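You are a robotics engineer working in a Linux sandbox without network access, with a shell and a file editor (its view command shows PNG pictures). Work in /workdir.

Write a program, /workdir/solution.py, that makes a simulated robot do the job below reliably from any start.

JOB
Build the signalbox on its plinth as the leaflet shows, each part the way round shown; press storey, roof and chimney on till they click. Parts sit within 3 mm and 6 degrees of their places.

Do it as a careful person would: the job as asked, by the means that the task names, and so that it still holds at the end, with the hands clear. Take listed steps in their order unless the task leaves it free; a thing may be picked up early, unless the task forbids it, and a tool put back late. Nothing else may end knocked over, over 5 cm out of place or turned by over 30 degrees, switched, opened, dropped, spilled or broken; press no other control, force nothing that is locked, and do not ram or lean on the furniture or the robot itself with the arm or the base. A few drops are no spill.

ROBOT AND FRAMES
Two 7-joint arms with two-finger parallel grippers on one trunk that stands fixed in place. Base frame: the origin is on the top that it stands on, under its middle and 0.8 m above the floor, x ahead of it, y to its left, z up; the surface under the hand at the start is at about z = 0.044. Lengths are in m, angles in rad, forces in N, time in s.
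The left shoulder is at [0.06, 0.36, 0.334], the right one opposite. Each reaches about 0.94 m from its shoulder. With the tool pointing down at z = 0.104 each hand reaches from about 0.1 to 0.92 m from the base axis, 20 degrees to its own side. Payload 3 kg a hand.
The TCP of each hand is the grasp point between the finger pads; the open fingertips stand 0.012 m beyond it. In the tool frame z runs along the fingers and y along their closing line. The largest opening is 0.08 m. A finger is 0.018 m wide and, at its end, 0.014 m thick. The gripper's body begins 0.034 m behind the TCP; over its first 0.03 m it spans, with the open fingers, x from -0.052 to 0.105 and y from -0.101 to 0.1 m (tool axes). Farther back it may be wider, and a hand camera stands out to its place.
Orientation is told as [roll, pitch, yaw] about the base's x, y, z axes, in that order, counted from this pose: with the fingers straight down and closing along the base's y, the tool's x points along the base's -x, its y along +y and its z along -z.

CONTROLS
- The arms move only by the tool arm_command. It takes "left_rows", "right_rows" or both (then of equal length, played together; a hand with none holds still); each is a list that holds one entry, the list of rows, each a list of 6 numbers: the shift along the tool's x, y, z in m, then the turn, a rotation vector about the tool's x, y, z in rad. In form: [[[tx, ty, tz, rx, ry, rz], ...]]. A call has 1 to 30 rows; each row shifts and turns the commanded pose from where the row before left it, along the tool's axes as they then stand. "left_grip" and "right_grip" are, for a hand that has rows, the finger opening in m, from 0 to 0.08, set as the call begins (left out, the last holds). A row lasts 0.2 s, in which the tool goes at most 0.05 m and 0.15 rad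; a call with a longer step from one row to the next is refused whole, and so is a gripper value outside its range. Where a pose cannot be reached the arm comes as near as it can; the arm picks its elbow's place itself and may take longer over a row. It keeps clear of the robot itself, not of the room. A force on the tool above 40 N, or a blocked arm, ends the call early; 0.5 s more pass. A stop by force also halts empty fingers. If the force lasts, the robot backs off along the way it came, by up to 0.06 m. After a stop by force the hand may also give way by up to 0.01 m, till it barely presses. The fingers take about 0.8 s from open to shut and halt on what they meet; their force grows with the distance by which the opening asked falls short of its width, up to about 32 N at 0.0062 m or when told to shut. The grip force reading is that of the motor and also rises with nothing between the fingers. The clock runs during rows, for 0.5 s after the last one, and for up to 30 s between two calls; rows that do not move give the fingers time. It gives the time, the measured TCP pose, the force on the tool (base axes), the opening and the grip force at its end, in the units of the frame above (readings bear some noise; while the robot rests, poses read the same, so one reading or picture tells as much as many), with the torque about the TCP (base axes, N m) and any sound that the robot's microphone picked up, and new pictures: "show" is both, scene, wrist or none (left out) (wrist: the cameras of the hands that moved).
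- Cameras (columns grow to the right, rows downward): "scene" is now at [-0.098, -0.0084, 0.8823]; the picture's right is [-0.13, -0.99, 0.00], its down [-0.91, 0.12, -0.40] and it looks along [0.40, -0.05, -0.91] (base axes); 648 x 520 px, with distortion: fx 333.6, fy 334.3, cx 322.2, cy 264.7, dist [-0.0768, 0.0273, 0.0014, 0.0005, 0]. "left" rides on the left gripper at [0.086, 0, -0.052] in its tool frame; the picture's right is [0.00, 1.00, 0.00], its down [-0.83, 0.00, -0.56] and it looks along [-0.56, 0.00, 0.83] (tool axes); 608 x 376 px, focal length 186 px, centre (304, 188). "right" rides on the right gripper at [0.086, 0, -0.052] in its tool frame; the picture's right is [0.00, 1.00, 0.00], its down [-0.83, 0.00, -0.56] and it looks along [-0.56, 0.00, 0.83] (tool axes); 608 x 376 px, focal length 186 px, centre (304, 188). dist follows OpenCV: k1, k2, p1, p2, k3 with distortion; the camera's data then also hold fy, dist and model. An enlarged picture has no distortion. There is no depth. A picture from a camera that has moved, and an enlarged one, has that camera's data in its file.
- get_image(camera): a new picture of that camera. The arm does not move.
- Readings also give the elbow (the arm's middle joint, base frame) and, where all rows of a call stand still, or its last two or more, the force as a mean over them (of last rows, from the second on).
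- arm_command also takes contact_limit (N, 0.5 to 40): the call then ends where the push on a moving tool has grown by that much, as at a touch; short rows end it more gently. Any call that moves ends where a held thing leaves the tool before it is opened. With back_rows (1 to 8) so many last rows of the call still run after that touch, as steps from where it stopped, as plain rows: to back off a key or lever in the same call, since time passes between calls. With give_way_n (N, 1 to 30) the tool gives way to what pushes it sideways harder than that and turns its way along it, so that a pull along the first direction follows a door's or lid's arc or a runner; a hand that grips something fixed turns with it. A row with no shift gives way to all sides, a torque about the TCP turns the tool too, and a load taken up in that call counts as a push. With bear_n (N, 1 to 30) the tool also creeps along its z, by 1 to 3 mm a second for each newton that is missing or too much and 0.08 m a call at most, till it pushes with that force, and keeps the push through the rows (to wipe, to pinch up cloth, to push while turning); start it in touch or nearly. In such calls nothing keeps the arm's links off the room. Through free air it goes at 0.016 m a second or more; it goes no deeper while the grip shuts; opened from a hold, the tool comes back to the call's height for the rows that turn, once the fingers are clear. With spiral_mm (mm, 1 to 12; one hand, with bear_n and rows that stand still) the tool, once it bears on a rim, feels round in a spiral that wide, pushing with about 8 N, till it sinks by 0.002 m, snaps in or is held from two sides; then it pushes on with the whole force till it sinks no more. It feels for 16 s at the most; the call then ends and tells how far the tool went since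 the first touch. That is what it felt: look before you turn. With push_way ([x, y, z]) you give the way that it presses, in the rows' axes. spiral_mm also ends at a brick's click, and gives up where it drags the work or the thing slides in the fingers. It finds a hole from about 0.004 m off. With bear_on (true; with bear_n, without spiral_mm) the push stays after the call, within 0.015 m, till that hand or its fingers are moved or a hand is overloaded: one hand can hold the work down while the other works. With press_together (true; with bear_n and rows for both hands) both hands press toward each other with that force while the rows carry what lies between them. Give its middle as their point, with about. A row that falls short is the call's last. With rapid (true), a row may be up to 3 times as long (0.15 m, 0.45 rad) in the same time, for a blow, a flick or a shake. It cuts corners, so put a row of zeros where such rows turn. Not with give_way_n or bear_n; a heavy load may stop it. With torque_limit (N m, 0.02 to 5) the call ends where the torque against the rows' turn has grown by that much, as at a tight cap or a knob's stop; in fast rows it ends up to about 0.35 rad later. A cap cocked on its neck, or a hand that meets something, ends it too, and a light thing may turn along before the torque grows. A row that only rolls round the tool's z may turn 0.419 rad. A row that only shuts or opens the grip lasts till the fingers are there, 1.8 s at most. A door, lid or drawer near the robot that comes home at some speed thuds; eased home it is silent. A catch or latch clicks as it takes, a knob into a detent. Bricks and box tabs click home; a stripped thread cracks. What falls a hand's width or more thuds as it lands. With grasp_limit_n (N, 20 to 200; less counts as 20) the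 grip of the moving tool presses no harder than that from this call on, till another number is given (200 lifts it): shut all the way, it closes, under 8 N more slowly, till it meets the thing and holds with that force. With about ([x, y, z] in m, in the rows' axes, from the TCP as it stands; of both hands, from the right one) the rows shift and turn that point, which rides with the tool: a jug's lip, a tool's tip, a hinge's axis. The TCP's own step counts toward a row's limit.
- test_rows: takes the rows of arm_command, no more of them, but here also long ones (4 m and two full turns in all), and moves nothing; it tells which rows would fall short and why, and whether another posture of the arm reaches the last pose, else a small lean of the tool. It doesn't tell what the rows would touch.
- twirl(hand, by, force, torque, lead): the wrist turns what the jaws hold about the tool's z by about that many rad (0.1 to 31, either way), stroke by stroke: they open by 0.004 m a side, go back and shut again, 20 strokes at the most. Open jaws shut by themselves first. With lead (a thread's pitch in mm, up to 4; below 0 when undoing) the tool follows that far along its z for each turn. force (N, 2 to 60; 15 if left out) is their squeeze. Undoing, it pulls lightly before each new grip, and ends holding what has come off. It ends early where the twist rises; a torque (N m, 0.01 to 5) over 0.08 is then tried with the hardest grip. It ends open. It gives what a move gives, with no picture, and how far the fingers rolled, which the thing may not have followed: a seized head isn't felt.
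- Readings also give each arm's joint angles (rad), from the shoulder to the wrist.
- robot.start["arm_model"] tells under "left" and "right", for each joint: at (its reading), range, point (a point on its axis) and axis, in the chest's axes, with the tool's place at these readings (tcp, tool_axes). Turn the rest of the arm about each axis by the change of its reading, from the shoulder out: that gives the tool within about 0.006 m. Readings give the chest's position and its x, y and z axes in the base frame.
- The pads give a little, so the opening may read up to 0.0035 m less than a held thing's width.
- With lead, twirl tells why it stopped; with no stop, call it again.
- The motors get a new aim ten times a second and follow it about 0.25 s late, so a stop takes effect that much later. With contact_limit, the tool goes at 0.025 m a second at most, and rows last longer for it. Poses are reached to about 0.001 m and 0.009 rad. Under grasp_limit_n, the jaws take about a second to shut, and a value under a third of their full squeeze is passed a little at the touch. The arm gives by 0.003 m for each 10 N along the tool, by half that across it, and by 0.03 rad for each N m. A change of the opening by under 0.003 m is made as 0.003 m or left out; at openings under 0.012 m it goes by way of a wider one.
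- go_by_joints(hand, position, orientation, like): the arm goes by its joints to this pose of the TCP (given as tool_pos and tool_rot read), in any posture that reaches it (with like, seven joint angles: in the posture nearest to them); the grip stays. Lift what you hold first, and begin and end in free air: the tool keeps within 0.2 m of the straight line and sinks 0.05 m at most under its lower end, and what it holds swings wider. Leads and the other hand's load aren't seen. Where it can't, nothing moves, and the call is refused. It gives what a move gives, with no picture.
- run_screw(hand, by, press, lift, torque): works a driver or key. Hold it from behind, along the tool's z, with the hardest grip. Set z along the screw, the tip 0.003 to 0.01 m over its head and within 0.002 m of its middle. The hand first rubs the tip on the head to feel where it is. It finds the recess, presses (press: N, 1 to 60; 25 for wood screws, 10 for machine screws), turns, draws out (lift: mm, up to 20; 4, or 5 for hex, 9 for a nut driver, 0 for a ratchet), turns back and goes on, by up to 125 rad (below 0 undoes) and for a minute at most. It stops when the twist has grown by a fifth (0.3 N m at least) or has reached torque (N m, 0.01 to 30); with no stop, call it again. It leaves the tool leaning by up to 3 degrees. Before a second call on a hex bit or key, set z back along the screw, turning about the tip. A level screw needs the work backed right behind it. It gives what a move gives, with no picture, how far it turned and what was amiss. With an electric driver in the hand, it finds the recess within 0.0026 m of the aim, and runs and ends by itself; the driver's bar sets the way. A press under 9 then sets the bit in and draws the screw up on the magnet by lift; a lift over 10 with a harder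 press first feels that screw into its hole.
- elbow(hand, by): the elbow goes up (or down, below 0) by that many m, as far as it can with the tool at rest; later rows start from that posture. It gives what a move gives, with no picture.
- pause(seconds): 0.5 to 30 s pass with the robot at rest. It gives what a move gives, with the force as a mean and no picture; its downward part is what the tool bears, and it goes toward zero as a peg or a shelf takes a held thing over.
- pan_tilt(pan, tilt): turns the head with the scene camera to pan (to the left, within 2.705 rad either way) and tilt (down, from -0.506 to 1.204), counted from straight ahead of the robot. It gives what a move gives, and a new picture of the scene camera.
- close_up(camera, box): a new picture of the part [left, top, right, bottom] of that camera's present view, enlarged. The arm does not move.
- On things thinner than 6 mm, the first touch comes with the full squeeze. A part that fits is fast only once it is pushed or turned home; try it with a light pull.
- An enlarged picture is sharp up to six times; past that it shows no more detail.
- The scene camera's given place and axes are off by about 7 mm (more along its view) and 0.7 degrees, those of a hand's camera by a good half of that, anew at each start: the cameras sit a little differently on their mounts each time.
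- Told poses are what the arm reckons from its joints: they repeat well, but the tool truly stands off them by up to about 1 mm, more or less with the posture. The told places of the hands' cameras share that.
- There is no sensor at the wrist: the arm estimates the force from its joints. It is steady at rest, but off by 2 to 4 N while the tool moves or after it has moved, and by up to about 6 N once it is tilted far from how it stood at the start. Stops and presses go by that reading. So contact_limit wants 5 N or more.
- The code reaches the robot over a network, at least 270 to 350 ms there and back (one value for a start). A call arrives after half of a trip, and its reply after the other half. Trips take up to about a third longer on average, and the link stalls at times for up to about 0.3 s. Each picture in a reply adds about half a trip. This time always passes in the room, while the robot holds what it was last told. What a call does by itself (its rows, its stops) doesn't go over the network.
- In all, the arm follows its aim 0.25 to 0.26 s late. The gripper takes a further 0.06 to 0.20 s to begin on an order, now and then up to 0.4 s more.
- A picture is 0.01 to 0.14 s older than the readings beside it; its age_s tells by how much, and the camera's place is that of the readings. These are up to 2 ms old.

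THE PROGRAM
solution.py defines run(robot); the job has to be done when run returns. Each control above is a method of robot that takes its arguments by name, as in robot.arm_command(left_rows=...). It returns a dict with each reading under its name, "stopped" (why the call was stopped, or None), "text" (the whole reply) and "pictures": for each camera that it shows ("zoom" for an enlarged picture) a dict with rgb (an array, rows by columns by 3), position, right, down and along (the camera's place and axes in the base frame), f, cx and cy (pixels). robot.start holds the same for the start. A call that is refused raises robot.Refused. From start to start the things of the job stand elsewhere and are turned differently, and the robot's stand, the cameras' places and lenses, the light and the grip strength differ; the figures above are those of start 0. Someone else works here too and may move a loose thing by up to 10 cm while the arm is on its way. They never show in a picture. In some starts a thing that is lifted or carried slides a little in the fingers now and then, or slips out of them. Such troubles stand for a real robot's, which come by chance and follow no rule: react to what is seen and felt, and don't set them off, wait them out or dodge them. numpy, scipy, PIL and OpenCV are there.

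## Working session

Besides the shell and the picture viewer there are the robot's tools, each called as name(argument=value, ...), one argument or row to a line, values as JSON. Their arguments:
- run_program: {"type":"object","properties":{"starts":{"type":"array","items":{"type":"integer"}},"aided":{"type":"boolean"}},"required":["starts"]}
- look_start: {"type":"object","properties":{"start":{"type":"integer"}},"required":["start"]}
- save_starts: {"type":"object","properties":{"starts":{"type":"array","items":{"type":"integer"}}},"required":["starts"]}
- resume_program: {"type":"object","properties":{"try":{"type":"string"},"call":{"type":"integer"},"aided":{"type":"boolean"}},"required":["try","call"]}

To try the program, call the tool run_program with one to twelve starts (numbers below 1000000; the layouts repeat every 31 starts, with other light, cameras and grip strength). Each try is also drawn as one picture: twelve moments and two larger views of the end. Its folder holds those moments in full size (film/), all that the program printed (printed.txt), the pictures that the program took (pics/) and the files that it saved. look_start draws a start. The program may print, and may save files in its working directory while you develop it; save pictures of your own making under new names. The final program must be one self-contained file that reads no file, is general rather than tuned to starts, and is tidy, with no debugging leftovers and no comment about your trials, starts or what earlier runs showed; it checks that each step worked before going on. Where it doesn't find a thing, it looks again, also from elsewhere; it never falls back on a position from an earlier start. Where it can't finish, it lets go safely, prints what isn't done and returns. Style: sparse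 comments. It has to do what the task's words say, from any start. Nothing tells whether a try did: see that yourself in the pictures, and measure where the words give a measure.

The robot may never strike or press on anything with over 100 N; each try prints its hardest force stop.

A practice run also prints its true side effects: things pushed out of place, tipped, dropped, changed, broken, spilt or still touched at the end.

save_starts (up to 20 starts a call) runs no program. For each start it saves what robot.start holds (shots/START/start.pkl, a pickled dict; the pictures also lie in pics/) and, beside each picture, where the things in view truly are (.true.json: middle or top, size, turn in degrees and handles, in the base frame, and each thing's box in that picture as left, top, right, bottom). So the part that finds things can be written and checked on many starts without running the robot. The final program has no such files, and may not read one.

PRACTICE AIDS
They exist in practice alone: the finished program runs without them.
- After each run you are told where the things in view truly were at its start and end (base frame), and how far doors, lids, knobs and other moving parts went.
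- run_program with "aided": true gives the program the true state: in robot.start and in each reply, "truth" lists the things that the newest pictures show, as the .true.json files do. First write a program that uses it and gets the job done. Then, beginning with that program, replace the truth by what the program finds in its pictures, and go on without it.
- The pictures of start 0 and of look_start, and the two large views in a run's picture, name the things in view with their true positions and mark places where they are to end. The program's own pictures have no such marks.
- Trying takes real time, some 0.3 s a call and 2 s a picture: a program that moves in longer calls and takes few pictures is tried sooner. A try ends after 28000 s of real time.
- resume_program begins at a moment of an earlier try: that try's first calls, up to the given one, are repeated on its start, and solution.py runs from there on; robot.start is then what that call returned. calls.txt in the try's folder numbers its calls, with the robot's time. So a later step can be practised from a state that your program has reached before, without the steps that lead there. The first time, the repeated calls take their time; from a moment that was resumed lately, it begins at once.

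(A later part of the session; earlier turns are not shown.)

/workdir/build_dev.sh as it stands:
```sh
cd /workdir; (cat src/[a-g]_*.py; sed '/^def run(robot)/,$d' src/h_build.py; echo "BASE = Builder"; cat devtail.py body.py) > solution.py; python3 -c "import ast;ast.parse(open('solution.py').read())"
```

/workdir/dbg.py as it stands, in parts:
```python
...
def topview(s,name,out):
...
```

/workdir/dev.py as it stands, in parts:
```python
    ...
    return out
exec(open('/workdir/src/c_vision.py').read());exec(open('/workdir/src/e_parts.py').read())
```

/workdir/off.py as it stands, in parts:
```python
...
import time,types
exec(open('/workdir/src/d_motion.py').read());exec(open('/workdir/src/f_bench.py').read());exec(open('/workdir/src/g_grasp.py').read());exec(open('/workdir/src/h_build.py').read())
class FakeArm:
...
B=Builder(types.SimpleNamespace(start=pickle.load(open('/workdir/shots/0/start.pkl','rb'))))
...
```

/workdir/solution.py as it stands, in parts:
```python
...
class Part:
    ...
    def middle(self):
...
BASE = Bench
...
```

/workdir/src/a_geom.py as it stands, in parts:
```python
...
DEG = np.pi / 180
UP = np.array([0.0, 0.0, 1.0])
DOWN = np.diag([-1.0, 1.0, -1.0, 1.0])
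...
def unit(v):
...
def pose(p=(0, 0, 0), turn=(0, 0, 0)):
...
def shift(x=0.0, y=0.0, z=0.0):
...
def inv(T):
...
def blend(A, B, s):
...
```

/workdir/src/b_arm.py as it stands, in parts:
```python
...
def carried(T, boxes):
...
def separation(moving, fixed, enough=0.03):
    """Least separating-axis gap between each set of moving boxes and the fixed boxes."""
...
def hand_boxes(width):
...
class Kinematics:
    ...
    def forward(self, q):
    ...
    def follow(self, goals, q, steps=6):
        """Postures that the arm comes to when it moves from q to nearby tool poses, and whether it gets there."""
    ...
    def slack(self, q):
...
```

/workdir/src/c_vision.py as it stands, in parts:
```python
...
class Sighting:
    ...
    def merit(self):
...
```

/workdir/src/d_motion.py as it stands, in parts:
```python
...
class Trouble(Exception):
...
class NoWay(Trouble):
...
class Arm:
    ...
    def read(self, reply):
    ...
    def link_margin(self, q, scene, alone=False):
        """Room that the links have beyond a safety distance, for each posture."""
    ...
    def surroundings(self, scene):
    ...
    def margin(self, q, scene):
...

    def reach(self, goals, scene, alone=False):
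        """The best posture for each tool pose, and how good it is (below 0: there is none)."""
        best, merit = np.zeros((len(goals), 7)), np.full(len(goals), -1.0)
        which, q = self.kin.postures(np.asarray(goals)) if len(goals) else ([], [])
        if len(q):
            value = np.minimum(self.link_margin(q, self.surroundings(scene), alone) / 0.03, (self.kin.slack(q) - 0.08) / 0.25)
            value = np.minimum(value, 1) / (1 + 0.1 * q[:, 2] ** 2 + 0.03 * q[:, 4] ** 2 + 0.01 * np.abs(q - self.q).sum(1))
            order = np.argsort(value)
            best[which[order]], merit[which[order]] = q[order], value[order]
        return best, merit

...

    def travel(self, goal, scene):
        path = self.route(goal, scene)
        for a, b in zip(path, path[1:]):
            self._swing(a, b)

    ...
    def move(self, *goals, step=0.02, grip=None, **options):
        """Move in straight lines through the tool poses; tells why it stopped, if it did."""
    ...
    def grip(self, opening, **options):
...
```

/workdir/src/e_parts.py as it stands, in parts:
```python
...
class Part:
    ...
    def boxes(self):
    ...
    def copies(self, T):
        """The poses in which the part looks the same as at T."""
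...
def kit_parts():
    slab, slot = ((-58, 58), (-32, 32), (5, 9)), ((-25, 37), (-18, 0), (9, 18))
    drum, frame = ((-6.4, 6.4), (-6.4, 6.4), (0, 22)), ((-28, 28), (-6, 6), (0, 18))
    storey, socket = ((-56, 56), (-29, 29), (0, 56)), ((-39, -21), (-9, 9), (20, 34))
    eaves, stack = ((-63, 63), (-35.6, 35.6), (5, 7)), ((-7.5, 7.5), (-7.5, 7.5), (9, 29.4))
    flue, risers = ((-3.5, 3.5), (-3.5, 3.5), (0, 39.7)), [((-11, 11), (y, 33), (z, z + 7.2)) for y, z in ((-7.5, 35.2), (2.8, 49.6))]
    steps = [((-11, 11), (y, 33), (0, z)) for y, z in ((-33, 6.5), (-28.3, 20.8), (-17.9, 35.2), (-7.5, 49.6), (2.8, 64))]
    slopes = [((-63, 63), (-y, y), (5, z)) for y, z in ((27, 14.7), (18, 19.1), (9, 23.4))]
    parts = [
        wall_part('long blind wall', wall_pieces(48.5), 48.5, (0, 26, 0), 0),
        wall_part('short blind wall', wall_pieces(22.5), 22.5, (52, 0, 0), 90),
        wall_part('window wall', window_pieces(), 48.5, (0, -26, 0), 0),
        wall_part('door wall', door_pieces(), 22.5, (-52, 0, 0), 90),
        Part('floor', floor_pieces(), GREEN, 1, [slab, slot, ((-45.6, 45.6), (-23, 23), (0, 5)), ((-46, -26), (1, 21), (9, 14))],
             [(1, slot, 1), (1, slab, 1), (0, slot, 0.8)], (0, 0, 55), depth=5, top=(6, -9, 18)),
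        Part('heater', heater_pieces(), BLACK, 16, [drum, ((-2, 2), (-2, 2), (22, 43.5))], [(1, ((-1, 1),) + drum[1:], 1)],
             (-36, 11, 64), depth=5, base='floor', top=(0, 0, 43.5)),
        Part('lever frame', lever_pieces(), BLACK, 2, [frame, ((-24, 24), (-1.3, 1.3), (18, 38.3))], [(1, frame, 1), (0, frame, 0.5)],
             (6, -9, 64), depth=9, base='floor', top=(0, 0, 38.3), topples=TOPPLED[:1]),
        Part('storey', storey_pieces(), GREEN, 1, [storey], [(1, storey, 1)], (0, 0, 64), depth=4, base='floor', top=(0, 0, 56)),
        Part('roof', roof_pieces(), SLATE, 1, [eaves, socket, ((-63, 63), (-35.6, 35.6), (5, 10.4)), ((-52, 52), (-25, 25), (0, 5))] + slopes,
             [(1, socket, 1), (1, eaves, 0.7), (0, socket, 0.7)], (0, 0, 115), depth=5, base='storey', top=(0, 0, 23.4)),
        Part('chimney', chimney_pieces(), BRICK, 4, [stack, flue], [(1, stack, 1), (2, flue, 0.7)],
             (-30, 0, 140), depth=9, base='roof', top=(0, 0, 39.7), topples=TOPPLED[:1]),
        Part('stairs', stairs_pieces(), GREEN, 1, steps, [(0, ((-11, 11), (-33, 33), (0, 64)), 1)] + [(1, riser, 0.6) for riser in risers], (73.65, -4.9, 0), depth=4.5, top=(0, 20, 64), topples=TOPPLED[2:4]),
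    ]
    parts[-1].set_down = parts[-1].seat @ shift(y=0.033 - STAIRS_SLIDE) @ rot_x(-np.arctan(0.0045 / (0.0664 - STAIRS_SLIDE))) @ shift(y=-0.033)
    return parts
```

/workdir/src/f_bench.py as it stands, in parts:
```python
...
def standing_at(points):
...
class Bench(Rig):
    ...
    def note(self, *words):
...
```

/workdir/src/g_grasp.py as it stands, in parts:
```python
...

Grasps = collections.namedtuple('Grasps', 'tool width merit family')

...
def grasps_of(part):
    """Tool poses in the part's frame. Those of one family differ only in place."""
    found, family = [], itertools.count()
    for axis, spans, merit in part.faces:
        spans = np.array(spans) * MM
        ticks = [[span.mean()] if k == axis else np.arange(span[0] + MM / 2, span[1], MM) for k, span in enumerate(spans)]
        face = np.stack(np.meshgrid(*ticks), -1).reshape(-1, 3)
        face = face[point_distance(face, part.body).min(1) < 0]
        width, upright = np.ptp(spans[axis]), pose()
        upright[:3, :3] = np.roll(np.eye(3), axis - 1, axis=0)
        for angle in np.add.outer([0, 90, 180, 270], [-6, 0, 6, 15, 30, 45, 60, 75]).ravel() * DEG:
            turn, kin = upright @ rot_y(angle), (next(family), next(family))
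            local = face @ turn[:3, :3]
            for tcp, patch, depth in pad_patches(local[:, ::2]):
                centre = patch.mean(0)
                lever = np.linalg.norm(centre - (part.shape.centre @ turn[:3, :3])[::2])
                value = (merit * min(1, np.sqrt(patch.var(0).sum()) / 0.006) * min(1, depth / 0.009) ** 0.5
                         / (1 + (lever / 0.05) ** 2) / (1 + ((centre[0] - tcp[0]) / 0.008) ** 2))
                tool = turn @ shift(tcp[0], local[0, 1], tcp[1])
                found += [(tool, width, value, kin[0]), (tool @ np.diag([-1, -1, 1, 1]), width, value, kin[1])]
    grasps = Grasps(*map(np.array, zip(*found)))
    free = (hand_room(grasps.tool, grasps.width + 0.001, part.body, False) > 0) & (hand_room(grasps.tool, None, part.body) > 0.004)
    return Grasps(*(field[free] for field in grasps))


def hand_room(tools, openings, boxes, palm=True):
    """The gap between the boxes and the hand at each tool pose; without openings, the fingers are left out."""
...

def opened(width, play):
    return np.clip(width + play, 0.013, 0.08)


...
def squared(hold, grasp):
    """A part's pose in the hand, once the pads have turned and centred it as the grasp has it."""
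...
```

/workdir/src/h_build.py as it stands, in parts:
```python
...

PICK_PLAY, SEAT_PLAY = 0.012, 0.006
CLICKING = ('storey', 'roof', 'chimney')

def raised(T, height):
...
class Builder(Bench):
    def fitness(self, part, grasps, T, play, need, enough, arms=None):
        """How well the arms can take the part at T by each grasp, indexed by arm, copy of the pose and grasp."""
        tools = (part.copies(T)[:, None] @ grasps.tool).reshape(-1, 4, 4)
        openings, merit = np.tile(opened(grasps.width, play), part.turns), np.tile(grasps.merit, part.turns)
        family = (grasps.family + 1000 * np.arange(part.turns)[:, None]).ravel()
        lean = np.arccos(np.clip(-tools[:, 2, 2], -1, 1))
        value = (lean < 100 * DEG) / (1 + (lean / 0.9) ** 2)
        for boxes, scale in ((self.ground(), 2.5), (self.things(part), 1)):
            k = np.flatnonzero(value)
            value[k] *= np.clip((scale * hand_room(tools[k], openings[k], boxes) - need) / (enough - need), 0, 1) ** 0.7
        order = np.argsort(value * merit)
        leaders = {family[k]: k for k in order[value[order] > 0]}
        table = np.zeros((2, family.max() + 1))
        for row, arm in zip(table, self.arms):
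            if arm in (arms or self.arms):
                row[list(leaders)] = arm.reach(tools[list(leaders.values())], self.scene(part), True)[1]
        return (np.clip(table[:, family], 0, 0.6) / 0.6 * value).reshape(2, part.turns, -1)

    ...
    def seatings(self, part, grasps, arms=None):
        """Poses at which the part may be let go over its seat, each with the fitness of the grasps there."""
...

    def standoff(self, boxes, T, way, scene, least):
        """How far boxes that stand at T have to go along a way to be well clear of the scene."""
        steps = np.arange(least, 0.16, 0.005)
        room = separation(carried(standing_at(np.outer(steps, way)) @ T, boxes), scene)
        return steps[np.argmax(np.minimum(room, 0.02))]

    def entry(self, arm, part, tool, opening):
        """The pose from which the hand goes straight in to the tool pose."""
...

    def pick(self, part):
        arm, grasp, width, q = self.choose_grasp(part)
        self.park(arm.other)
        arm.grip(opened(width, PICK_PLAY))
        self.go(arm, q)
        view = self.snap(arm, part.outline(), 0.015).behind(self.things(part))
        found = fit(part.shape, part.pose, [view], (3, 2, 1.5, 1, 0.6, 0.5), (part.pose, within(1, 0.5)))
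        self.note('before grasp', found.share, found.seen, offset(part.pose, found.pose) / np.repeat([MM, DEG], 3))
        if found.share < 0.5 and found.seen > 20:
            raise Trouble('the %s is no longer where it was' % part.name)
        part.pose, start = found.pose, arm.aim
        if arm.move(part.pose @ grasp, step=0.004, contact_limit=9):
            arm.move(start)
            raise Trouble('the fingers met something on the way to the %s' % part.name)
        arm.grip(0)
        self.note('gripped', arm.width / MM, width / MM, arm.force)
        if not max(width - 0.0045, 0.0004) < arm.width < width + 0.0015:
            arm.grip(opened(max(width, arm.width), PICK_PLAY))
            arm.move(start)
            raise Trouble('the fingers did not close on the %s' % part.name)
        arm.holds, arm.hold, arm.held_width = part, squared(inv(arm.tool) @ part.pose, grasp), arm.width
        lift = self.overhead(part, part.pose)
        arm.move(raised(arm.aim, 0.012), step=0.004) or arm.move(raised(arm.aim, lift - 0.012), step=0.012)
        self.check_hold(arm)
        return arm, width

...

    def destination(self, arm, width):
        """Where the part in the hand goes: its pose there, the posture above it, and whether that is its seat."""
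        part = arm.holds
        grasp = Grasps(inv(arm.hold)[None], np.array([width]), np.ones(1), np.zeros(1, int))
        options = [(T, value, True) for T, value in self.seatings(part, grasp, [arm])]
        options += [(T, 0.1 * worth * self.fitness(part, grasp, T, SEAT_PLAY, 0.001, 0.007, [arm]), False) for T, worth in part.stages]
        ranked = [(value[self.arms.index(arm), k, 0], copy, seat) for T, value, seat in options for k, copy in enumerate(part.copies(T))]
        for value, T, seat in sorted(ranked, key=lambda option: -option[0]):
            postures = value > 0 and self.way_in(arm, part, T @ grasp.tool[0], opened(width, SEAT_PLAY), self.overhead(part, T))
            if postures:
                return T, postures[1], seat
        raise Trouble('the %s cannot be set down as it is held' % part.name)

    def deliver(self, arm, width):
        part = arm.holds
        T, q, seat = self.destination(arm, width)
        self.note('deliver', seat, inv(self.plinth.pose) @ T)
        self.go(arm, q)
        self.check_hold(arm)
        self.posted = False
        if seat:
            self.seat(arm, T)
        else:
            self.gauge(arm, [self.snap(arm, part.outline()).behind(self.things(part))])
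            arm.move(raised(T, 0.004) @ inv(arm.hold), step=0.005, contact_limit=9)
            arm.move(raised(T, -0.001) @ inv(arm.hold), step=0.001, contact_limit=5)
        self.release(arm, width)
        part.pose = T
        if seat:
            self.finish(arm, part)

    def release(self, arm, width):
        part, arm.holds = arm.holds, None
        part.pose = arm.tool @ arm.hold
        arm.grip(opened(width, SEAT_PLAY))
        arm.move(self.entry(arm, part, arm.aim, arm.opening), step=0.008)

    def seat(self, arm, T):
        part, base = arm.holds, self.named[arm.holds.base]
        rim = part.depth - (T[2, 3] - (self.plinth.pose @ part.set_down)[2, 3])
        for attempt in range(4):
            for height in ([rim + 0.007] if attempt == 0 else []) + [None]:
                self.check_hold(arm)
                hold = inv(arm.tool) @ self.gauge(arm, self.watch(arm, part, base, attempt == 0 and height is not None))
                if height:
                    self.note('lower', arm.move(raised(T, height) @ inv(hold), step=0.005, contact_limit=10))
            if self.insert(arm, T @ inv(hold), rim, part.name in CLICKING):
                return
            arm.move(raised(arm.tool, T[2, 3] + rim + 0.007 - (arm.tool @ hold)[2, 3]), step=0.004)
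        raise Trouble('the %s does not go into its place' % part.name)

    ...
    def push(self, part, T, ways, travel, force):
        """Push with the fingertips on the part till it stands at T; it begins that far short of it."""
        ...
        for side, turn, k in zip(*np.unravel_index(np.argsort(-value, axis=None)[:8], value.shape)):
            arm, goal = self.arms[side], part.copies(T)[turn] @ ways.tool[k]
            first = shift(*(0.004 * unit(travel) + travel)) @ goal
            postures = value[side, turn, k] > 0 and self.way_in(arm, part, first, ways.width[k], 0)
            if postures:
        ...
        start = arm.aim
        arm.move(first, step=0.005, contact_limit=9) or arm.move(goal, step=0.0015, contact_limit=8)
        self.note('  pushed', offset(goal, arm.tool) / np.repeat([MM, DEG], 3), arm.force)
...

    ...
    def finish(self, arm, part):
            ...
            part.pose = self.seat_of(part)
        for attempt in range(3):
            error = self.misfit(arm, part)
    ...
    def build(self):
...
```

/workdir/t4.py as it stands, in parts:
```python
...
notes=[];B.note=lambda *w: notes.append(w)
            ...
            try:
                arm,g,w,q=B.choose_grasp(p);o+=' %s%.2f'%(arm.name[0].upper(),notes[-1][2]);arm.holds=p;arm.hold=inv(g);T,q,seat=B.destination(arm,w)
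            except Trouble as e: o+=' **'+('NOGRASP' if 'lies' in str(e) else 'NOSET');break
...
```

View /workdir/v/a.png

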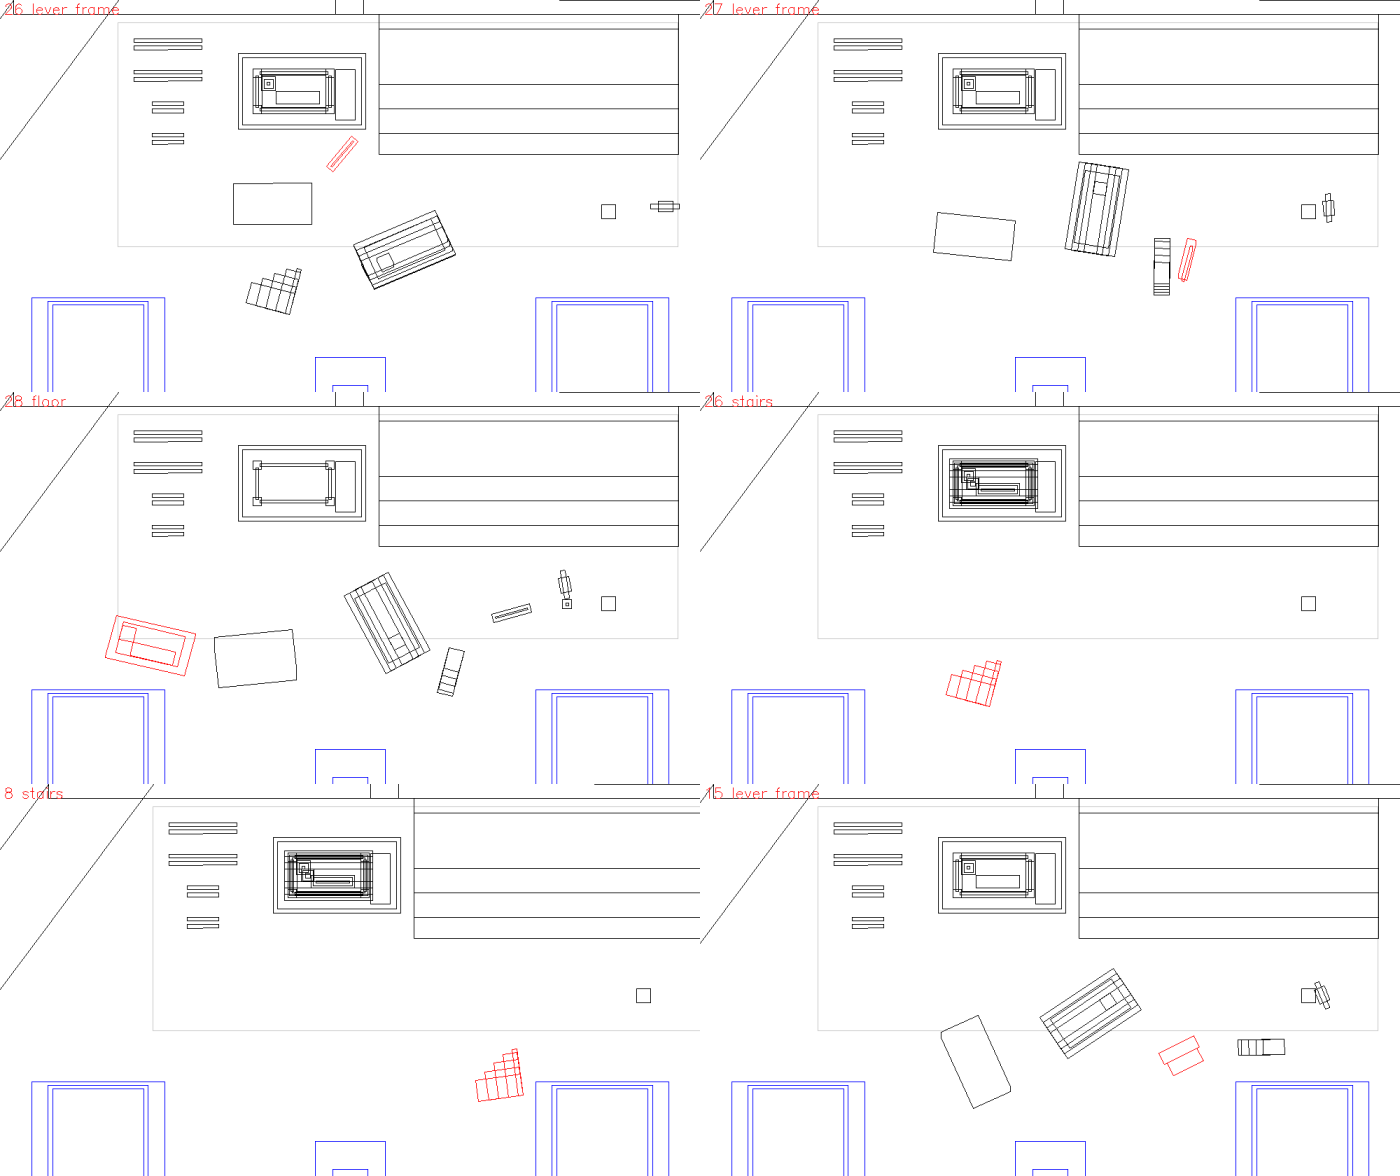

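```bash
cd /workdir && python3 - <<'E'
s=open('src/d_motion.py').read()
old=s[s.index("    def reach(self"):s.index("    def travel(self")]
new='''    def ease(self, q, scene, alone):
        """How good each posture is, up to 1; below 0 it won't do."""
        value = np.minimum(self.link_margin(q, self.surroundings(scene), alone) / 0.03, (self.kin.slack(q) - 0.08) / 0.25)
        return np.minimum(value, 1) / (1 + 0.1 * q[:, 2] ** 2 + 0.03 * q[:, 4] ** 2 + 0.01 * np.abs(q - self.q).sum(1))

    def reach(self, goals, scene, alone=False):
        """The best posture for each tool pose, and its ease."""
        best, ease = np.zeros((len(goals), 7)), np.full(len(goals), -1.0)
        which, q = self.kin.postures(np.asarray(goals)) if len(goals) else ([], [])
        if len(q):
            value = self.ease(q, scene, alone)
            order = np.argsort(value)
            best[which[order]], ease[which[order]] = q[order], value[order]
        return best, ease

    def reach_around(self, goal, ends, scene):
        """Postures at the ends, from which straight moves pass through the goal; None if there are none."""
        q = self.kin.postures(goal[None], 90)[1]
        if not len(q):
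            return None
        value, found = self.ease(q, scene, True), []
        for end in ends:
            there, arrives = self.kin.follow(np.repeat(end[None], len(q), axis=0), q, 8)
            value = np.minimum(value, np.where(arrives, self.ease(there, scene, True) + 0.05, -1))
            found.append(there)
        return [there[value.argmax()] for there in found] if value.max() > 0 else None

    def route(self, goal, scene):
        """Joint waypoints to goal: straight if that is free, else from two random trees."""
        ends = np.array([self.q, goal])
        tight = self.margin(ends, scene) - 0.002

        def free(a, b):
            steps = np.linspace(a, b, 2 + int(np.abs(b - a).max() / 0.025))
            need = np.minimum((tight + 0.025 * np.linalg.norm(steps[:, None] - ends, axis=2)).min(1), 0.015)
            return all((self.margin(steps[k::4], scene) > need[k::4]).all() for k in range(min(4, len(steps))))

        if free(self.q, goal):
            return [self.q, goal]
        trees = [[[self.q]], [[goal]]]
        low = np.maximum(ends.min(0) - 0.7, self.kin.low + 0.1)
        high = np.minimum(ends.max(0) + 0.7, self.kin.high - 0.1)
        for k in range(900):
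            mine, theirs = trees[k % 2], trees[1 - k % 2]
            aim = self.rig.random.uniform(low, high)
            if k < 6 or k % 10 > 7:
                way = 0.06 * (1 + k // 2) * UP if k < 6 else self.rig.random.normal((0, 0, 0.06), 0.06)
                aim = self.kin.follow(shift(*way) @ self.kin.forward(mine[0][0]), mine[0])[0][0]
            branch = min(mine, key=lambda path: np.linalg.norm(path[-1] - aim))
            new = branch[-1] + (aim - branch[-1]) * min(1, 0.6 / (np.linalg.norm(aim - branch[-1]) + 1e-9))
            if not free(branch[-1], new):
                continue
            mine.append(branch + [new])
            meet = min(theirs, key=lambda path: np.linalg.norm(path[-1] - new))
            if free(new, meet[-1]):
                path = (mine[-1] + meet[::-1])[::-1 if k % 2 else 1]
                short = [0]
                while short[-1] < len(path) - 1:
                    i = short[-1]
                    short.append(next(j for j in range(len(path) - 1, i, -1) if j == i + 1 or free(path[i], path[j])))
                return [path[i] for i in short]
        raise NoWay('no free way for the %s arm' % self.name)

'''
s=s.replace(old,new)
open('src/d_motion.py','w').write(s)

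s=open('src/e_parts.py').read()
s=s.replace("    flue, risers = ((-3.5, 3.5), (-3.5, 3.5), (0, 39.7)), [((-11, 11), (y, 33), (z, z + 7.2)) for y, z in ((-7.5, 35.2), (2.8, 49.6))]\n",
"""    flue, landing = ((-3.5, 3.5), (-3.5, 3.5), (0, 39.7)), ((-11, 11), (8.6, 33), (0, 64))
    risers = [((-11, 11), (-28.3 + 5.19 * k, 33), (6.4 + 7.2 * k, 13.6 + 7.2 * k)) for k in (0, 4, 6)]
""")
s=s.replace("[(0, ((-11, 11), (-33, 33), (0, 64)), 1)] + [(1, riser, 0.6) for riser in risers]","[(0, ((-11, 11), (-33, 33), (0, 64)), 1), (2, landing, 0.8)] + [(1, riser, 0.7) for riser in risers]")
open('src/e_parts.py','w').write(s)

s=open('src/g_grasp.py').read()
s=s.replace('''def opened(''','''def skewed(part, grasps, skew):
    """The grasps with the hand turned askew and opened wider, so that the part comes round as the fingers shut."""
    tools = grasps.tool @ shift(z=0.005) @ pose(turn=skew) @ shift(z=-0.005)
    angle = np.linalg.norm(skew)
    widths = np.round(grasps.width / np.cos(angle) + 0.018 * np.tan(angle), 3)
    free = (widths < 0.075) & (hand_room(tools, opened(widths, PICK_PLAY), part.body) > 0.0015)
    return Grasps(tools, widths, grasps.merit * free / (1 + grasps.width / 0.02 * angle / 0.3), grasps.family)


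def opened(''')
s=s.replace("Grasps = collections","PICK_PLAY, SEAT_PLAY = 0.01, 0.006\nSKEWS = [(a * DEG, 0, 0) for a in (-15, 15, -30, 30)] + [(0, 0, a * DEG) for a in (-15, 15, -30, 30, -45, 45)]\n\nGrasps = collections")
s=s.replace("(hand_room(grasps.tool, None, part.body) > 0.004)","(hand_room(grasps.tool, None, part.body) > 0.004) & (grasps.merit > 0.1)")
open('src/g_grasp.py','w').write(s)

s=open('src/h_build.py').read()
s=s.replace("PICK_PLAY, SEAT_PLAY = 0.012, 0.006\n","")
s=s.replace("value = (lean < 100 * DEG) / (1 + (lean / 0.9) ** 2)","value = (lean < 100 * DEG) * (merit > 0) / (1 + (lean / 1.1) ** 2)")
old=s[s.index("    def standoff("):s.index("    def pick(self")]
new='''    def entry(self, part, tool):
        """The pose from which the hand goes straight in to the tool pose."""
        backs = np.array([tool @ shift(z=-back) for back in np.arange(0.025, 0.1, 0.005)])
        return backs[np.argmax(np.minimum(separation(carried(backs, hand_boxes(0)), part.boxes()), 0.012))]

    def overhead(self, part, T):
        """How far the part has to rise from T to be clear of what is around it."""
        lifts = np.arange(0.02, 0.12, 0.005)
        room = separation(carried(standing_at(np.outer(lifts, UP)) @ T, part.body), self.scene(part))
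        return lifts[np.argmax(np.minimum(room, 0.018) - 0.14 * lifts)]

    def way_in(self, arm, part, T, grasp, opening, lift):
        """Postures before and above the part at T, if the hand can go straight from one by the grasp to the other."""
        tool, scene, there = T @ grasp, self.scene(part), copy.copy(part)
        there.pose = T
        ends = [self.entry(there, tool), raised(tool, lift)]
        passed = np.array([blend(tool, end, s) for end in ends for s in (0.15, 0.3, 0.6, 1)])
        room = hand_room(passed, np.full(len(passed), opening), scene)
        return arm.reach_around(tool, ends, scene) if room.min() > 0.0005 and room[3] > 0.003 else None

    def destination(self, arm, part, hold, width, may_seat=True):
        """Where a part that is held so can go: its pose there, the posture above it, and whether that is its seat."""
        grasp = Grasps(inv(hold)[None], np.array([width]), np.ones(1), np.zeros(1, int))
        options = [(T, value, True) for T, value in self.seatings(part, grasp, [arm])] if may_seat else []
        options += [(T, 0.6 * worth * self.fitness(part, grasp, T, SEAT_PLAY, 0.001, 0.007, [arm]), False) for T, worth in part.stages]
        ranked = [(value[self.arms.index(arm), k, 0], twin, seat) for T, value, seat in options for k, twin in enumerate(part.copies(T))]
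        for value, T, seat in sorted(ranked, key=lambda option: -option[0]):
            postures = value > 0 and self.way_in(arm, part, T, grasp.tool[0], opened(width, SEAT_PLAY), self.overhead(part, T))
            if postures:
                return T, postures[1], seat
        return None

    def staging_value(self, part, grasps, seat_value):
        """The worth of each grasp for putting the part down and taking it anew, once or twice."""
        stages, onward = self.stages(part, grasps), seat_value
        value = np.zeros_like(seat_value)
        for _ in range(2):
            part.stages = [(T, (fitness * onward * grasps.merit).max()) for T, fitness in stages]
            value = np.max([value] + [0.6 * worth * fitness for (_, worth), (_, fitness) in zip(part.stages, stages)], axis=0)
            onward = np.maximum(seat_value, value)
        return value

    def choose_grasp(self, part):
        grasps, part.stages = grasps_of(part), []
        seat_value = np.max([value.max(1) for _, value in self.seatings(part, grasps)], axis=0)
        ways = [(grasps, self.fitness(part, grasps, part.pose, PICK_PLAY, 0.0015, 0.006) * grasps.merit)]
        choice = self.best_way(part, grasps, ways, seat_value, 0.15 * (seat_value * grasps.merit).max())
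        if choice is None:
            staging = self.staging_value(part, grasps, seat_value)
            choice = self.best_way(part, grasps, ways, np.maximum(seat_value, staging), 0.04 * (staging * grasps.merit).max())
            if choice is None:
                for way in (skewed(part, grasps, skew) for skew in SKEWS):
                    ways.append((way, 0.5 * self.fitness(part, way, part.pose, PICK_PLAY, 0.0015, 0.006) * way.merit))
                choice = self.best_way(part, grasps, ways, np.maximum(seat_value, staging), 0)
        if choice is None:
            raise Trouble('the %s lies where no hand can take it' % part.name)
        return choice

    def best_way(self, part, grasps, ways, onward, least):
        value = np.array([fitness for _, fitness in ways]) * onward[:, None]
        for _ in range(40):
            best = way, side, turn, k = np.unravel_index(value.argmax(), value.shape)
            if value[best] <= least:
                break
            arm, T, approach = self.arms[side], part.copies(part.pose)[turn], ways[way][0]
            opening = opened(approach.width[k], PICK_PLAY)
            postures = self.way_in(arm, part, T, approach.tool[k], opening, self.overhead(part, T))
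            if postures and self.destination(arm, part, inv(grasps.tool[k]), grasps.width[k]):
                self.note('grasp', arm.name, value[best], 'way', way, 'merit', grasps.merit[k], 'onward', onward[side, k], grasps.tool[k] @ DOWN)
                part.pose = T
                return Choice(arm, postures[0], approach.tool[k], opening, grasps.tool[k], grasps.width[k])
            value[way, side, turn, grasps.family == grasps.family[k]] *= 0.7
            value[best] = 0
        return None

'''
s=s.replace(old,new)
old=s[s.index("    def destination(self, arm, width)"):s.index("    def deliver(")]
s=s.replace(old,"")
s=s.replace("CLICKING =","Choice = collections.namedtuple('Choice', 'arm posture approach opening grasp width')\nCLICKING =")
s=s.replace("arm, grasp, width, q = self.choose_grasp(part)","arm, q, approach, opening, grasp, width = self.choose_grasp(part)").replace("        arm.grip(opened(width, PICK_PLAY))\n","        arm.grip(opening)\n")
s=s.replace("arm.move(part.pose @ grasp, step=0.004","arm.move(part.pose @ approach, step=0.004").replace("< arm.width < width + 0.0015:","< arm.width < max(width + 0.0015, opening - PICK_PLAY + 0.0015):")
s=s.replace("arm.grip(opened(max(width, arm.width), PICK_PLAY))","arm.grip(opening)")
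s=s.replace("squared(inv(arm.tool) @ part.pose, grasp)","squared(inv(arm.tool) @ part.pose @ approach @ inv(grasp), grasp)")
s=s.replace('''        T, q, seat = self.destination(arm, width)
''','''        found = self.destination(arm, part, arm.hold, width)
        if found is None:
            raise Trouble('the %s cannot be set down as it is held' % part.name)
        T, q, seat = found
''')
s=s.replace("self.entry(arm, part, arm.aim, arm.opening)","self.entry(part, arm.aim)")
s=s.replace('''            first = shift(*(0.004 * unit(travel) + travel)) @ goal
            postures = value[side, turn, k] > 0 and self.way_in(arm, part, first, ways.width[k], 0)''','''            short = shift(*(0.004 * unit(travel) + travel))
            postures = value[side, turn, k] > 0 and self.way_in(arm, part, short @ part.copies(T)[turn], ways.tool[k], ways.width[k], 0)''')
s=s.replace("arm.move(first, step=0.005","arm.move(short @ goal, step=0.005")
open('src/h_build.py','w').write(s)
s=open('t4.py').read()
s=s.replace("arm,g,w,q=B.choose_grasp(p);o+=' %s%.2f'%(arm.name[0].upper(),notes[-1][2]);arm.holds=p;arm.hold=inv(g);T,q,seat=B.destination(arm,w)","arm,q,ap,op,g,w=B.choose_grasp(p);o+=' %s%.2g%s'%(arm.name[0].upper(),notes[-1][2],'k%d'%notes[-1][4] if notes[-1][4] else '');T,q,seat=B.destination(arm,p,inv(g),w)").replace("range(3)","range(4)")
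open('t4.py','w').write(s)
E
time (python3 t4.py "range(0,31,2)" fl le st ch > o0.txt 2>&1 & python3 t4.py "range(1,31,2)" fl le st ch > o1.txt 2>&1; wait); sort -n o0.txt o1.txt
```

```text
0 floor L0.42|lever L0.71|store L0.97|chimn R0.29|stair L0.077 L0.27
1 floor L0.39|lever R0.18|store L0.99|chimn R0.14|stair L0.087 R0.27
2 floor L0.65|lever L0.71|store L0.99|chimn L0.29|stair L0.12 L0.27
3 floor L0.24|lever L0.71|store L0.97|chimn L0.29|stair L0.37
4 floor L0.78|lever R0.54|store L0.95|chimn R0.06|stair R0.16 L0.27
5 floor L0.75|lever R0.43|store L0.91|chimn R0.29|stair L0.16 L0.27
6 floor L0.72|lever L0.71|store R0.67|chimn L0.038 L0.34|stair R0.088 L0.13
7 floor R0.67|lever R0.54|store L0.97|chimn L0.25|stair L0.16 L0.27
8 floor L0.8|lever R0.53|store L0.99|chimn R0.29|stair L0.0077 L0.17 R0.27
9 floor R0.67|lever L0.71|store L0.99|chimn R0.2 L0.34|stair R0.16 L0.27
10 floor L0.46|lever L0.48|store L0.99|chimn L0.049 L0.34|stair R0.17 L0.13
11 floor R0.58|lever L0.25|store L0.87|chimn L0.23|stair R0.12
12 floor L0.7|lever R0.58|store L0.99|chimn R0.33|stair L0.063 L0.27
13 floor R0.52|lever L0.47|store L0.99|chimn R0.19 L0.34|stair R0.27
14 floor L0.46|lever R0.44|store L0.97|chimn R0.24|stair R0.16 L0.27
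15 floor L0.8|lever **NOGRASP|store L0.97|chimn R0.032|stair R0.25
16 floor L0.11|lever R0.51|store L0.99|chimn R0.049 L0.34|stair R0.27
17 floor L0.61|lever R0.095|store L0.99|chimn R0.31|stair L0.1
18 floor L0.78|lever L0.21|store R0.23|chimn R0.17|stair R0.13
19 floor R0.76|lever L0.71|store R0.97|chimn R0.075|stair L0.12
20 floor R0.53|lever L0.66|store L0.97|chimn L0.35|stair R0.14 L0.13
21 floor R0.55|lever L0.17|store L0.94|chimn R0.28|stair L0.16 L0.27
22 floor L0.78|lever R0.38|store L0.98|chimn R0.15|stair L0.16 L0.27
23 floor L0.8|lever L0.66|store L0.97|chimn L0.049 L0.34|stair L0.17 L0.13
24 floor R0.77|lever R0.15|store L0.99|chimn R0.25|stair R0.21
25 floor R0.75|lever R0.043|store R0.97|chimn L0.049 L0.34|stair L0.14 L0.27
26 floor R0.64|lever L0.21k5|store L0.97|chimn R0.059 L0.34|stair L0.0025 R0.0065 L0.16 L0.27
27 floor L0.8|lever R0.09|store L0.97|chimn R0.04 L0.34|stair L0.39
28 floor L0.025k2|lever L0.71|store L0.91|chimn L0.26|stair R0.16 L0.27
29 floor L0.8|lever L0.71|store L0.99|chimn R0.037 L0.34|stair R0.24
30 floor L0.78|lever **NOGRASP|store L0.55|chimn R0.21|stair L0.13
real	3m51.248s
user	6m52.741s
sys	0m15.514s
```

```bash
cd /workdir
cat > devtail.py <<'E'


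import pickle, time, traceback
NAMES = {'plinth': 'stone plinth', 'floor': 'plank floor', 'heater': 'black model heater', 'storey': 'glazed storey', 'roof': 'slate roof', 'chimney': 'brick chimney', 'stairs': 'green staircase'}
np.set_printoptions(suppress=True, linewidth=200)
def desc(T): return '%s %s' % (np.round(T[:3, 3] * 1e3, 1), np.round(Rotation.from_matrix(T[:3, :3]).as_euler('xyz', True), 1))
class Dev(BASE):
    def __init__(s, robot):
        s.log = []; s.truth = {}; s.tag = ''; s.t = 0; s.n = 0; s.out = open('notes.txt', 'w', buffering=1); s.raw = open('raw.txt', 'w', buffering=1); s.brief = []
        super().__init__(robot); s.take(robot.start)
    def take(s, r):
        for t in r.get('truth') or []:
            if 'size' in t: s.truth[t['name']] = t
    def call(s, c, **a):
        try: r = super().call(c, **a)
        except s.robot.Refused as e:
            s.note('REFUSED', c, str(e)[:150]); raise
        s.take(r); s.t = r.get('time_s', s.t); s.n += 1
        if c != 'close_up': print('##', s.n, c, {k: (len(v[0]) if 'rows' in k else v) for k, v in a.items() if k not in ('like', 'orientation')}, '\n', r['text'], file=s.raw)
        extra = {k: v for k, v in r.items() if 'sound' in k or 'hear' in k}
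        if r['stopped'] or extra: s.note('stop', c, str(r['stopped'])[:130], extra or '')
        if c == 'close_up': s.pic = r['pictures']['zoom']
        return r
    def snap(s, arm, points, *a, **k):
        v = super().snap(arm, points, *a, **k); v.id = len(s.log)
        s.log.append(dict(tag=s.tag, cam=arm.name, pic=s.pic, hands=v.hands, mount=arm.mount_error.copy(), white=arm.white, TL=s.left.tool, TR=s.right.tool, wl=s.left.width, wr=s.right.width,
                          truth=dict(s.truth), t=s.t, n=s.n, racks=s.racks, holds={a.name: (a.holds.name, a.hold) for a in s.arms if a.holds}, poses={n: (p.pose, p.fitted) for n, p in s.named.items()}))
        return v
    def word(s, x):
        if isinstance(x, Part):
            t = s.truth.get(NAMES.get(x.name, x.name))
            return '%s %s' % (x.name, desc(x.pose)) + (' off truth %s' % np.round((x.middle() - t['centre']) * 1e3, 1) if t else '')
        return desc(x) if getattr(x, 'shape', 0) == (4, 4) else np.round(x, 2) if isinstance(x, (float, np.floating, np.ndarray)) else x
    def note(s, *w):
        print('[%d %.0fs p%d]' % (s.n, s.t, len(s.log)), *map(s.word, w), file=s.out)
        if w[0] == 'TROUBLE': print('%.0fs' % s.t, w[1])
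    def install(s, part):
        s.tag = part.name; s.note('=====', part.name); return super().install(part)
    def save(s): pickle.dump(s.log, open('log.pkl', 'wb'))
E
cat > body.py <<'E'
def run(robot):
    d = Dev(robot)
    try:
        d.build()
    except Exception:
        print(traceback.format_exc()[-500:])
    finally:
        print('%.0fs cpu %.0f fitted' % (d.t, time.process_time()), sum(p.fitted for p in d.parts)); d.save()
E
sh build_dev.sh
```

```text
(no output)
```

run_program(
  starts=[33,36],
  aided=true,
)

```text
start 33: the program ran to its end; ended at 161 s after 75 calls; force stops 0; side effects: none; picture: runs/013_start33/film.png
truly, at the start (base frame, m): long blind wall middle [0.497, 0.26, 0.044], turned -90.0 degrees; short blind wall middle [0.407, 0.26, 0.044], turned -90.0 degrees; door wall middle [0.362, 0.26, 0.044], turned -90.0 degrees; window wall middle [0.452, 0.26, 0.044], turned -90.0 degrees; plank floor middle [0.173, 0.205, 0.013], turned 78.0 degrees; lever frame middle [0.158, -0.042, 0.02], turned 126.0 degrees; black model heater middle [0.253, -0.455, 0.036], turned 141.0 degrees; green staircase middle [0.161, -0.225, 0.032], turned -67.0 degrees; glazed storey middle [0.295, 0.103, 0.042], turned -17.0 degrees; slate roof middle [0.269, -0.048, 0.031], turned -90.0 degrees; brick chimney middle [0.273, -0.273, 0.022], turned -175.0 degrees; stick push rod middle [0.655, -0.417, 0.261], turned to 0.0 degrees (shut 0.0, open 80.0); digger stick middle [0.628, -0.412, 0.229], turned to -0.0 degrees (shut 0.0, open 28.0); stick servo horn middle [0.661, -0.42, 0.237], turned to -0.0 degrees (shut 0.0, open 80.0); servo horn middle [0.626, -0.425, 0.238], turned to -0.0 degrees (shut 0.0, open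 80.0); servo push rod middle [0.612, -0.422, 0.214], turned to 0.0 degrees (shut 0.0, open 80.0)
truly, at the end (base frame, m): long blind wall middle [0.537, 0.262, 0.02], turned -164.0 degrees; short blind wall middle [0.407, 0.26, 0.044], turned -90.0 degrees; door wall middle [0.362, 0.26, 0.044], turned -90.0 degrees; window wall middle [0.452, 0.26, 0.044], turned -90.0 degrees; plank floor middle [0.173, 0.205, 0.013], turned 78.0 degrees; lever frame middle [0.158, -0.042, 0.02], turned 126.0 degrees; black model heater middle [0.253, -0.455, 0.036], turned 141.0 degrees; green staircase middle [0.161, -0.225, 0.032], turned -67.0 degrees; glazed storey middle [0.295, 0.103, 0.042], turned -17.0 degrees; slate roof middle [0.269, -0.048, 0.031], turned -90.0 degrees; brick chimney middle [0.273, -0.273, 0.022], turned -175.0 degrees; stone plinth middle [0.429, 0.068, 0.049], turned -90.0 degrees; yellow wagon fourth wheelset middle [0.594, -0.009, 0.024], turned to -0.0 degrees (shut 0.0, open 360.0); signalbox kit board middle [0.367, -0.07, 0.015], turned -90.0 degrees; tied bundle of pipes middle [0.577, -0.117, 0.072], turned -90.0 degrees; pipe with the small wire loop middle [0.613, -0.105, 0.071], turned -90.0 degrees
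truly, parts that move: stick push rod turns from 0 (shut) to 80 (open) degrees: 0 at the start, 0 to 0 on the way, 0 at the end; digger stick turns from 0 (shut) to 28 (open) degrees: -0 at the start, -0 to -0 on the way, -0 at the end; stick servo horn turns from 0 (shut) to 80 (open) degrees: -0 at the start, -0 to -0 on the way, -0 at the end; servo horn turns from 0 (shut) to 80 (open) degrees: -0 at the start, -0 to -0 on the way, -0 at the end; servo push rod turns from 0 (shut) to 80 (open) degrees: 0 at the start, 0 to 0 on the way, 0 at the end; yellow wagon fourth wheelset turns from 0 (shut) to 360 (open) degrees: -0 at the start, -0 to -0 on the way, -0 at the end; bucket link turns from 0 (shut) to 80 (open) degrees: 0 at the start, 0 to 0 on the way, 0 at the end; bucket rocker turns from 0 (shut) to 80 (open) degrees: -0 at the start, -0 to -0 on the way, -0 at the end
160s stopped (left hand): the held thing left the tool; the commanded pose is now the measured one
^^^^^^^^^^^^^^^^
  File "solution.py", line 1640, in deliver
    self.go(arm, q)
    ~~~~~~~^^^^^^^^
  File "solution.py", line 1148, in go
    arm.travel(q, self.scene(arm.holds))
    ~~~~~~~~~~^^^^^^^^^^^^^^^^^^^^^^^^^^
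  File "solution.py", line 859, in travel
    self._swing(a, b)
    ~~~~~~~~~~~^^^^^^
  File "solution.py", line 877, in _swing
    raise Trouble(reply['stopped'])
<run_path>.Trouble: stopped (left hand): the held thing left the tool; the commanded pose is now the measured one

160s cpu 25 fitted 0

start 36: the program ran to its end; ended at 476 s after 237 calls; force stops 1, the hardest at 49 N; side effects: sb front is still touched; picture: runs/013_start36/film.png
truly, at the start (base frame, m): long blind wall middle [0.497, 0.26, 0.044], turned -90.0 degrees; short blind wall middle [0.407, 0.26, 0.044], turned -90.0 degrees; door wall middle [0.362, 0.26, 0.044], turned -90.0 degrees; window wall middle [0.452, 0.26, 0.044], turned -90.0 degrees; plank floor middle [0.372, 0.359, 0.018], turned 82.0 degrees; lever frame middle [0.211, -0.278, 0.034], turned 135.0 degrees; black model heater middle [0.257, -0.31, 0.036], turned -90.0 degrees; green staircase middle [0.293, -0.175, 0.046], turned 125.0 degrees; glazed storey middle [0.161, 0.17, 0.036], turned -174.0 degrees; brick chimney middle [0.261, -0.429, 0.022], turned 146.0 degrees; leaflet middle [0.44, -0.257, 0.147], turned -90.0 degrees; tied bundle of pipes middle [0.577, -0.116, 0.072], turned -90.0 degrees; pipe with the small wire loop middle [0.613, -0.105, 0.071], turned -90.0 degrees; yellow wagon middle [0.594, -0.122, 0.04], turned -90.0 degrees; bucket link middle [0.595, -0.403, 0.173], turned to 0.0 degrees (shut 0.0, open 80.0); bucket rocker middle [0.603, -0.405, 0.184], turned to -0.0 degrees (shut 0.0, open 80.0)
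truly, at the end (base frame, m): long blind wall middle [0.45, 0.08, 0.061], turned -90.0 degrees; short blind wall middle [0.424, 0.028, 0.059], turned -180.0 degrees; door wall middle [0.425, 0.132, 0.059], turned 0.0 degrees; window wall middle [0.398, 0.08, 0.06], turned 90.0 degrees; plank floor middle [0.372, 0.359, 0.018], turned 82.0 degrees; lever frame middle [0.211, -0.278, 0.034], turned 136.0 degrees; black model heater middle [0.257, -0.31, 0.036], turned -90.0 degrees; green staircase middle [0.293, -0.175, 0.046], turned 125.0 degrees; glazed storey middle [0.161, 0.169, 0.036], turned -174.0 degrees; slate roof middle [0.164, -0.067, 0.021], turned 83.0 degrees; brick chimney middle [0.261, -0.429, 0.022], turned 146.0 degrees; stone plinth middle [0.425, 0.068, 0.054], turned -90.0 degrees; signalbox kit board middle [0.367, -0.07, 0.015], turned -90.0 degrees; yellow wagon fourth wheelset middle [0.594, -0.009, 0.024], turned to -0.0 degrees (shut 0.0, open 360.0); tied bundle of pipes middle [0.577, -0.116, 0.072], turned -90.0 degrees; pipe with the small wire loop middle [0.613, -0.105, 0.071], turned -90.0 degrees
truly, parts that move: bucket link turns from 0 (shut) to 80 (open) degrees: 0 at the start, 0 to 0 on the way, 0 at the end; bucket rocker turns from 0 (shut) to 80 (open) degrees: -0 at the start, -0 to -0 on the way, -0 at the end; stick push rod turns from 0 (shut) to 80 (open) degrees: 0 at the start, 0 to 0 on the way, 0 at the end; servo horn turns from 0 (shut) to 80 (open) degrees: -0 at the start, -0 to -0 on the way, -0 at the end; digger stick turns from 0 (shut) to 28 (open) degrees: -0 at the start, -0 to -0 on the way, -0 at the end; servo push rod turns from 0 (shut) to 80 (open) degrees: 0 at the start, 0 to 0 on the way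, 0 at the end; yellow wagon fourth wheelset turns from 0 (shut) to 360 (open) degrees: -0 at the start, -0 to -0 on the way, -0 at the end; yellow wagon third wheelset turns from 0 (shut) to 360 (open) degrees: -0 at the start, -0 to -0 on the way, -0 at the end
177s the long blind wall does not sit right
458s the door wall does not sit right
458s no free way for the right arm
458s no free way for the right arm
458s no free way for the right arm
475s stopped (right hand): the force on the tool passed its limit at 49 N (the readings are from after the stop); the commanded pose is now the measured one
475s no free way for the right arm
n run
    d.build()
    ~~~~~~~^^
  File "solution.py", line 1778, in build
    self.install(part)
    ~~~~~~~~~~~~^^^^^^
  File "solution.py", line 1819, in install
    s.tag = part.name; s.note('=====', part.name); return super().install(part)
                                                          ~~~~~~~~~~~~~~~^^^^^^
  File "solution.py", line 1773, in install
    raise Trouble('the %s would not go into its place' % part.name)
<run_path>.Trouble: the door wall would not go into its place

475s cpu 72 fitted 3
```

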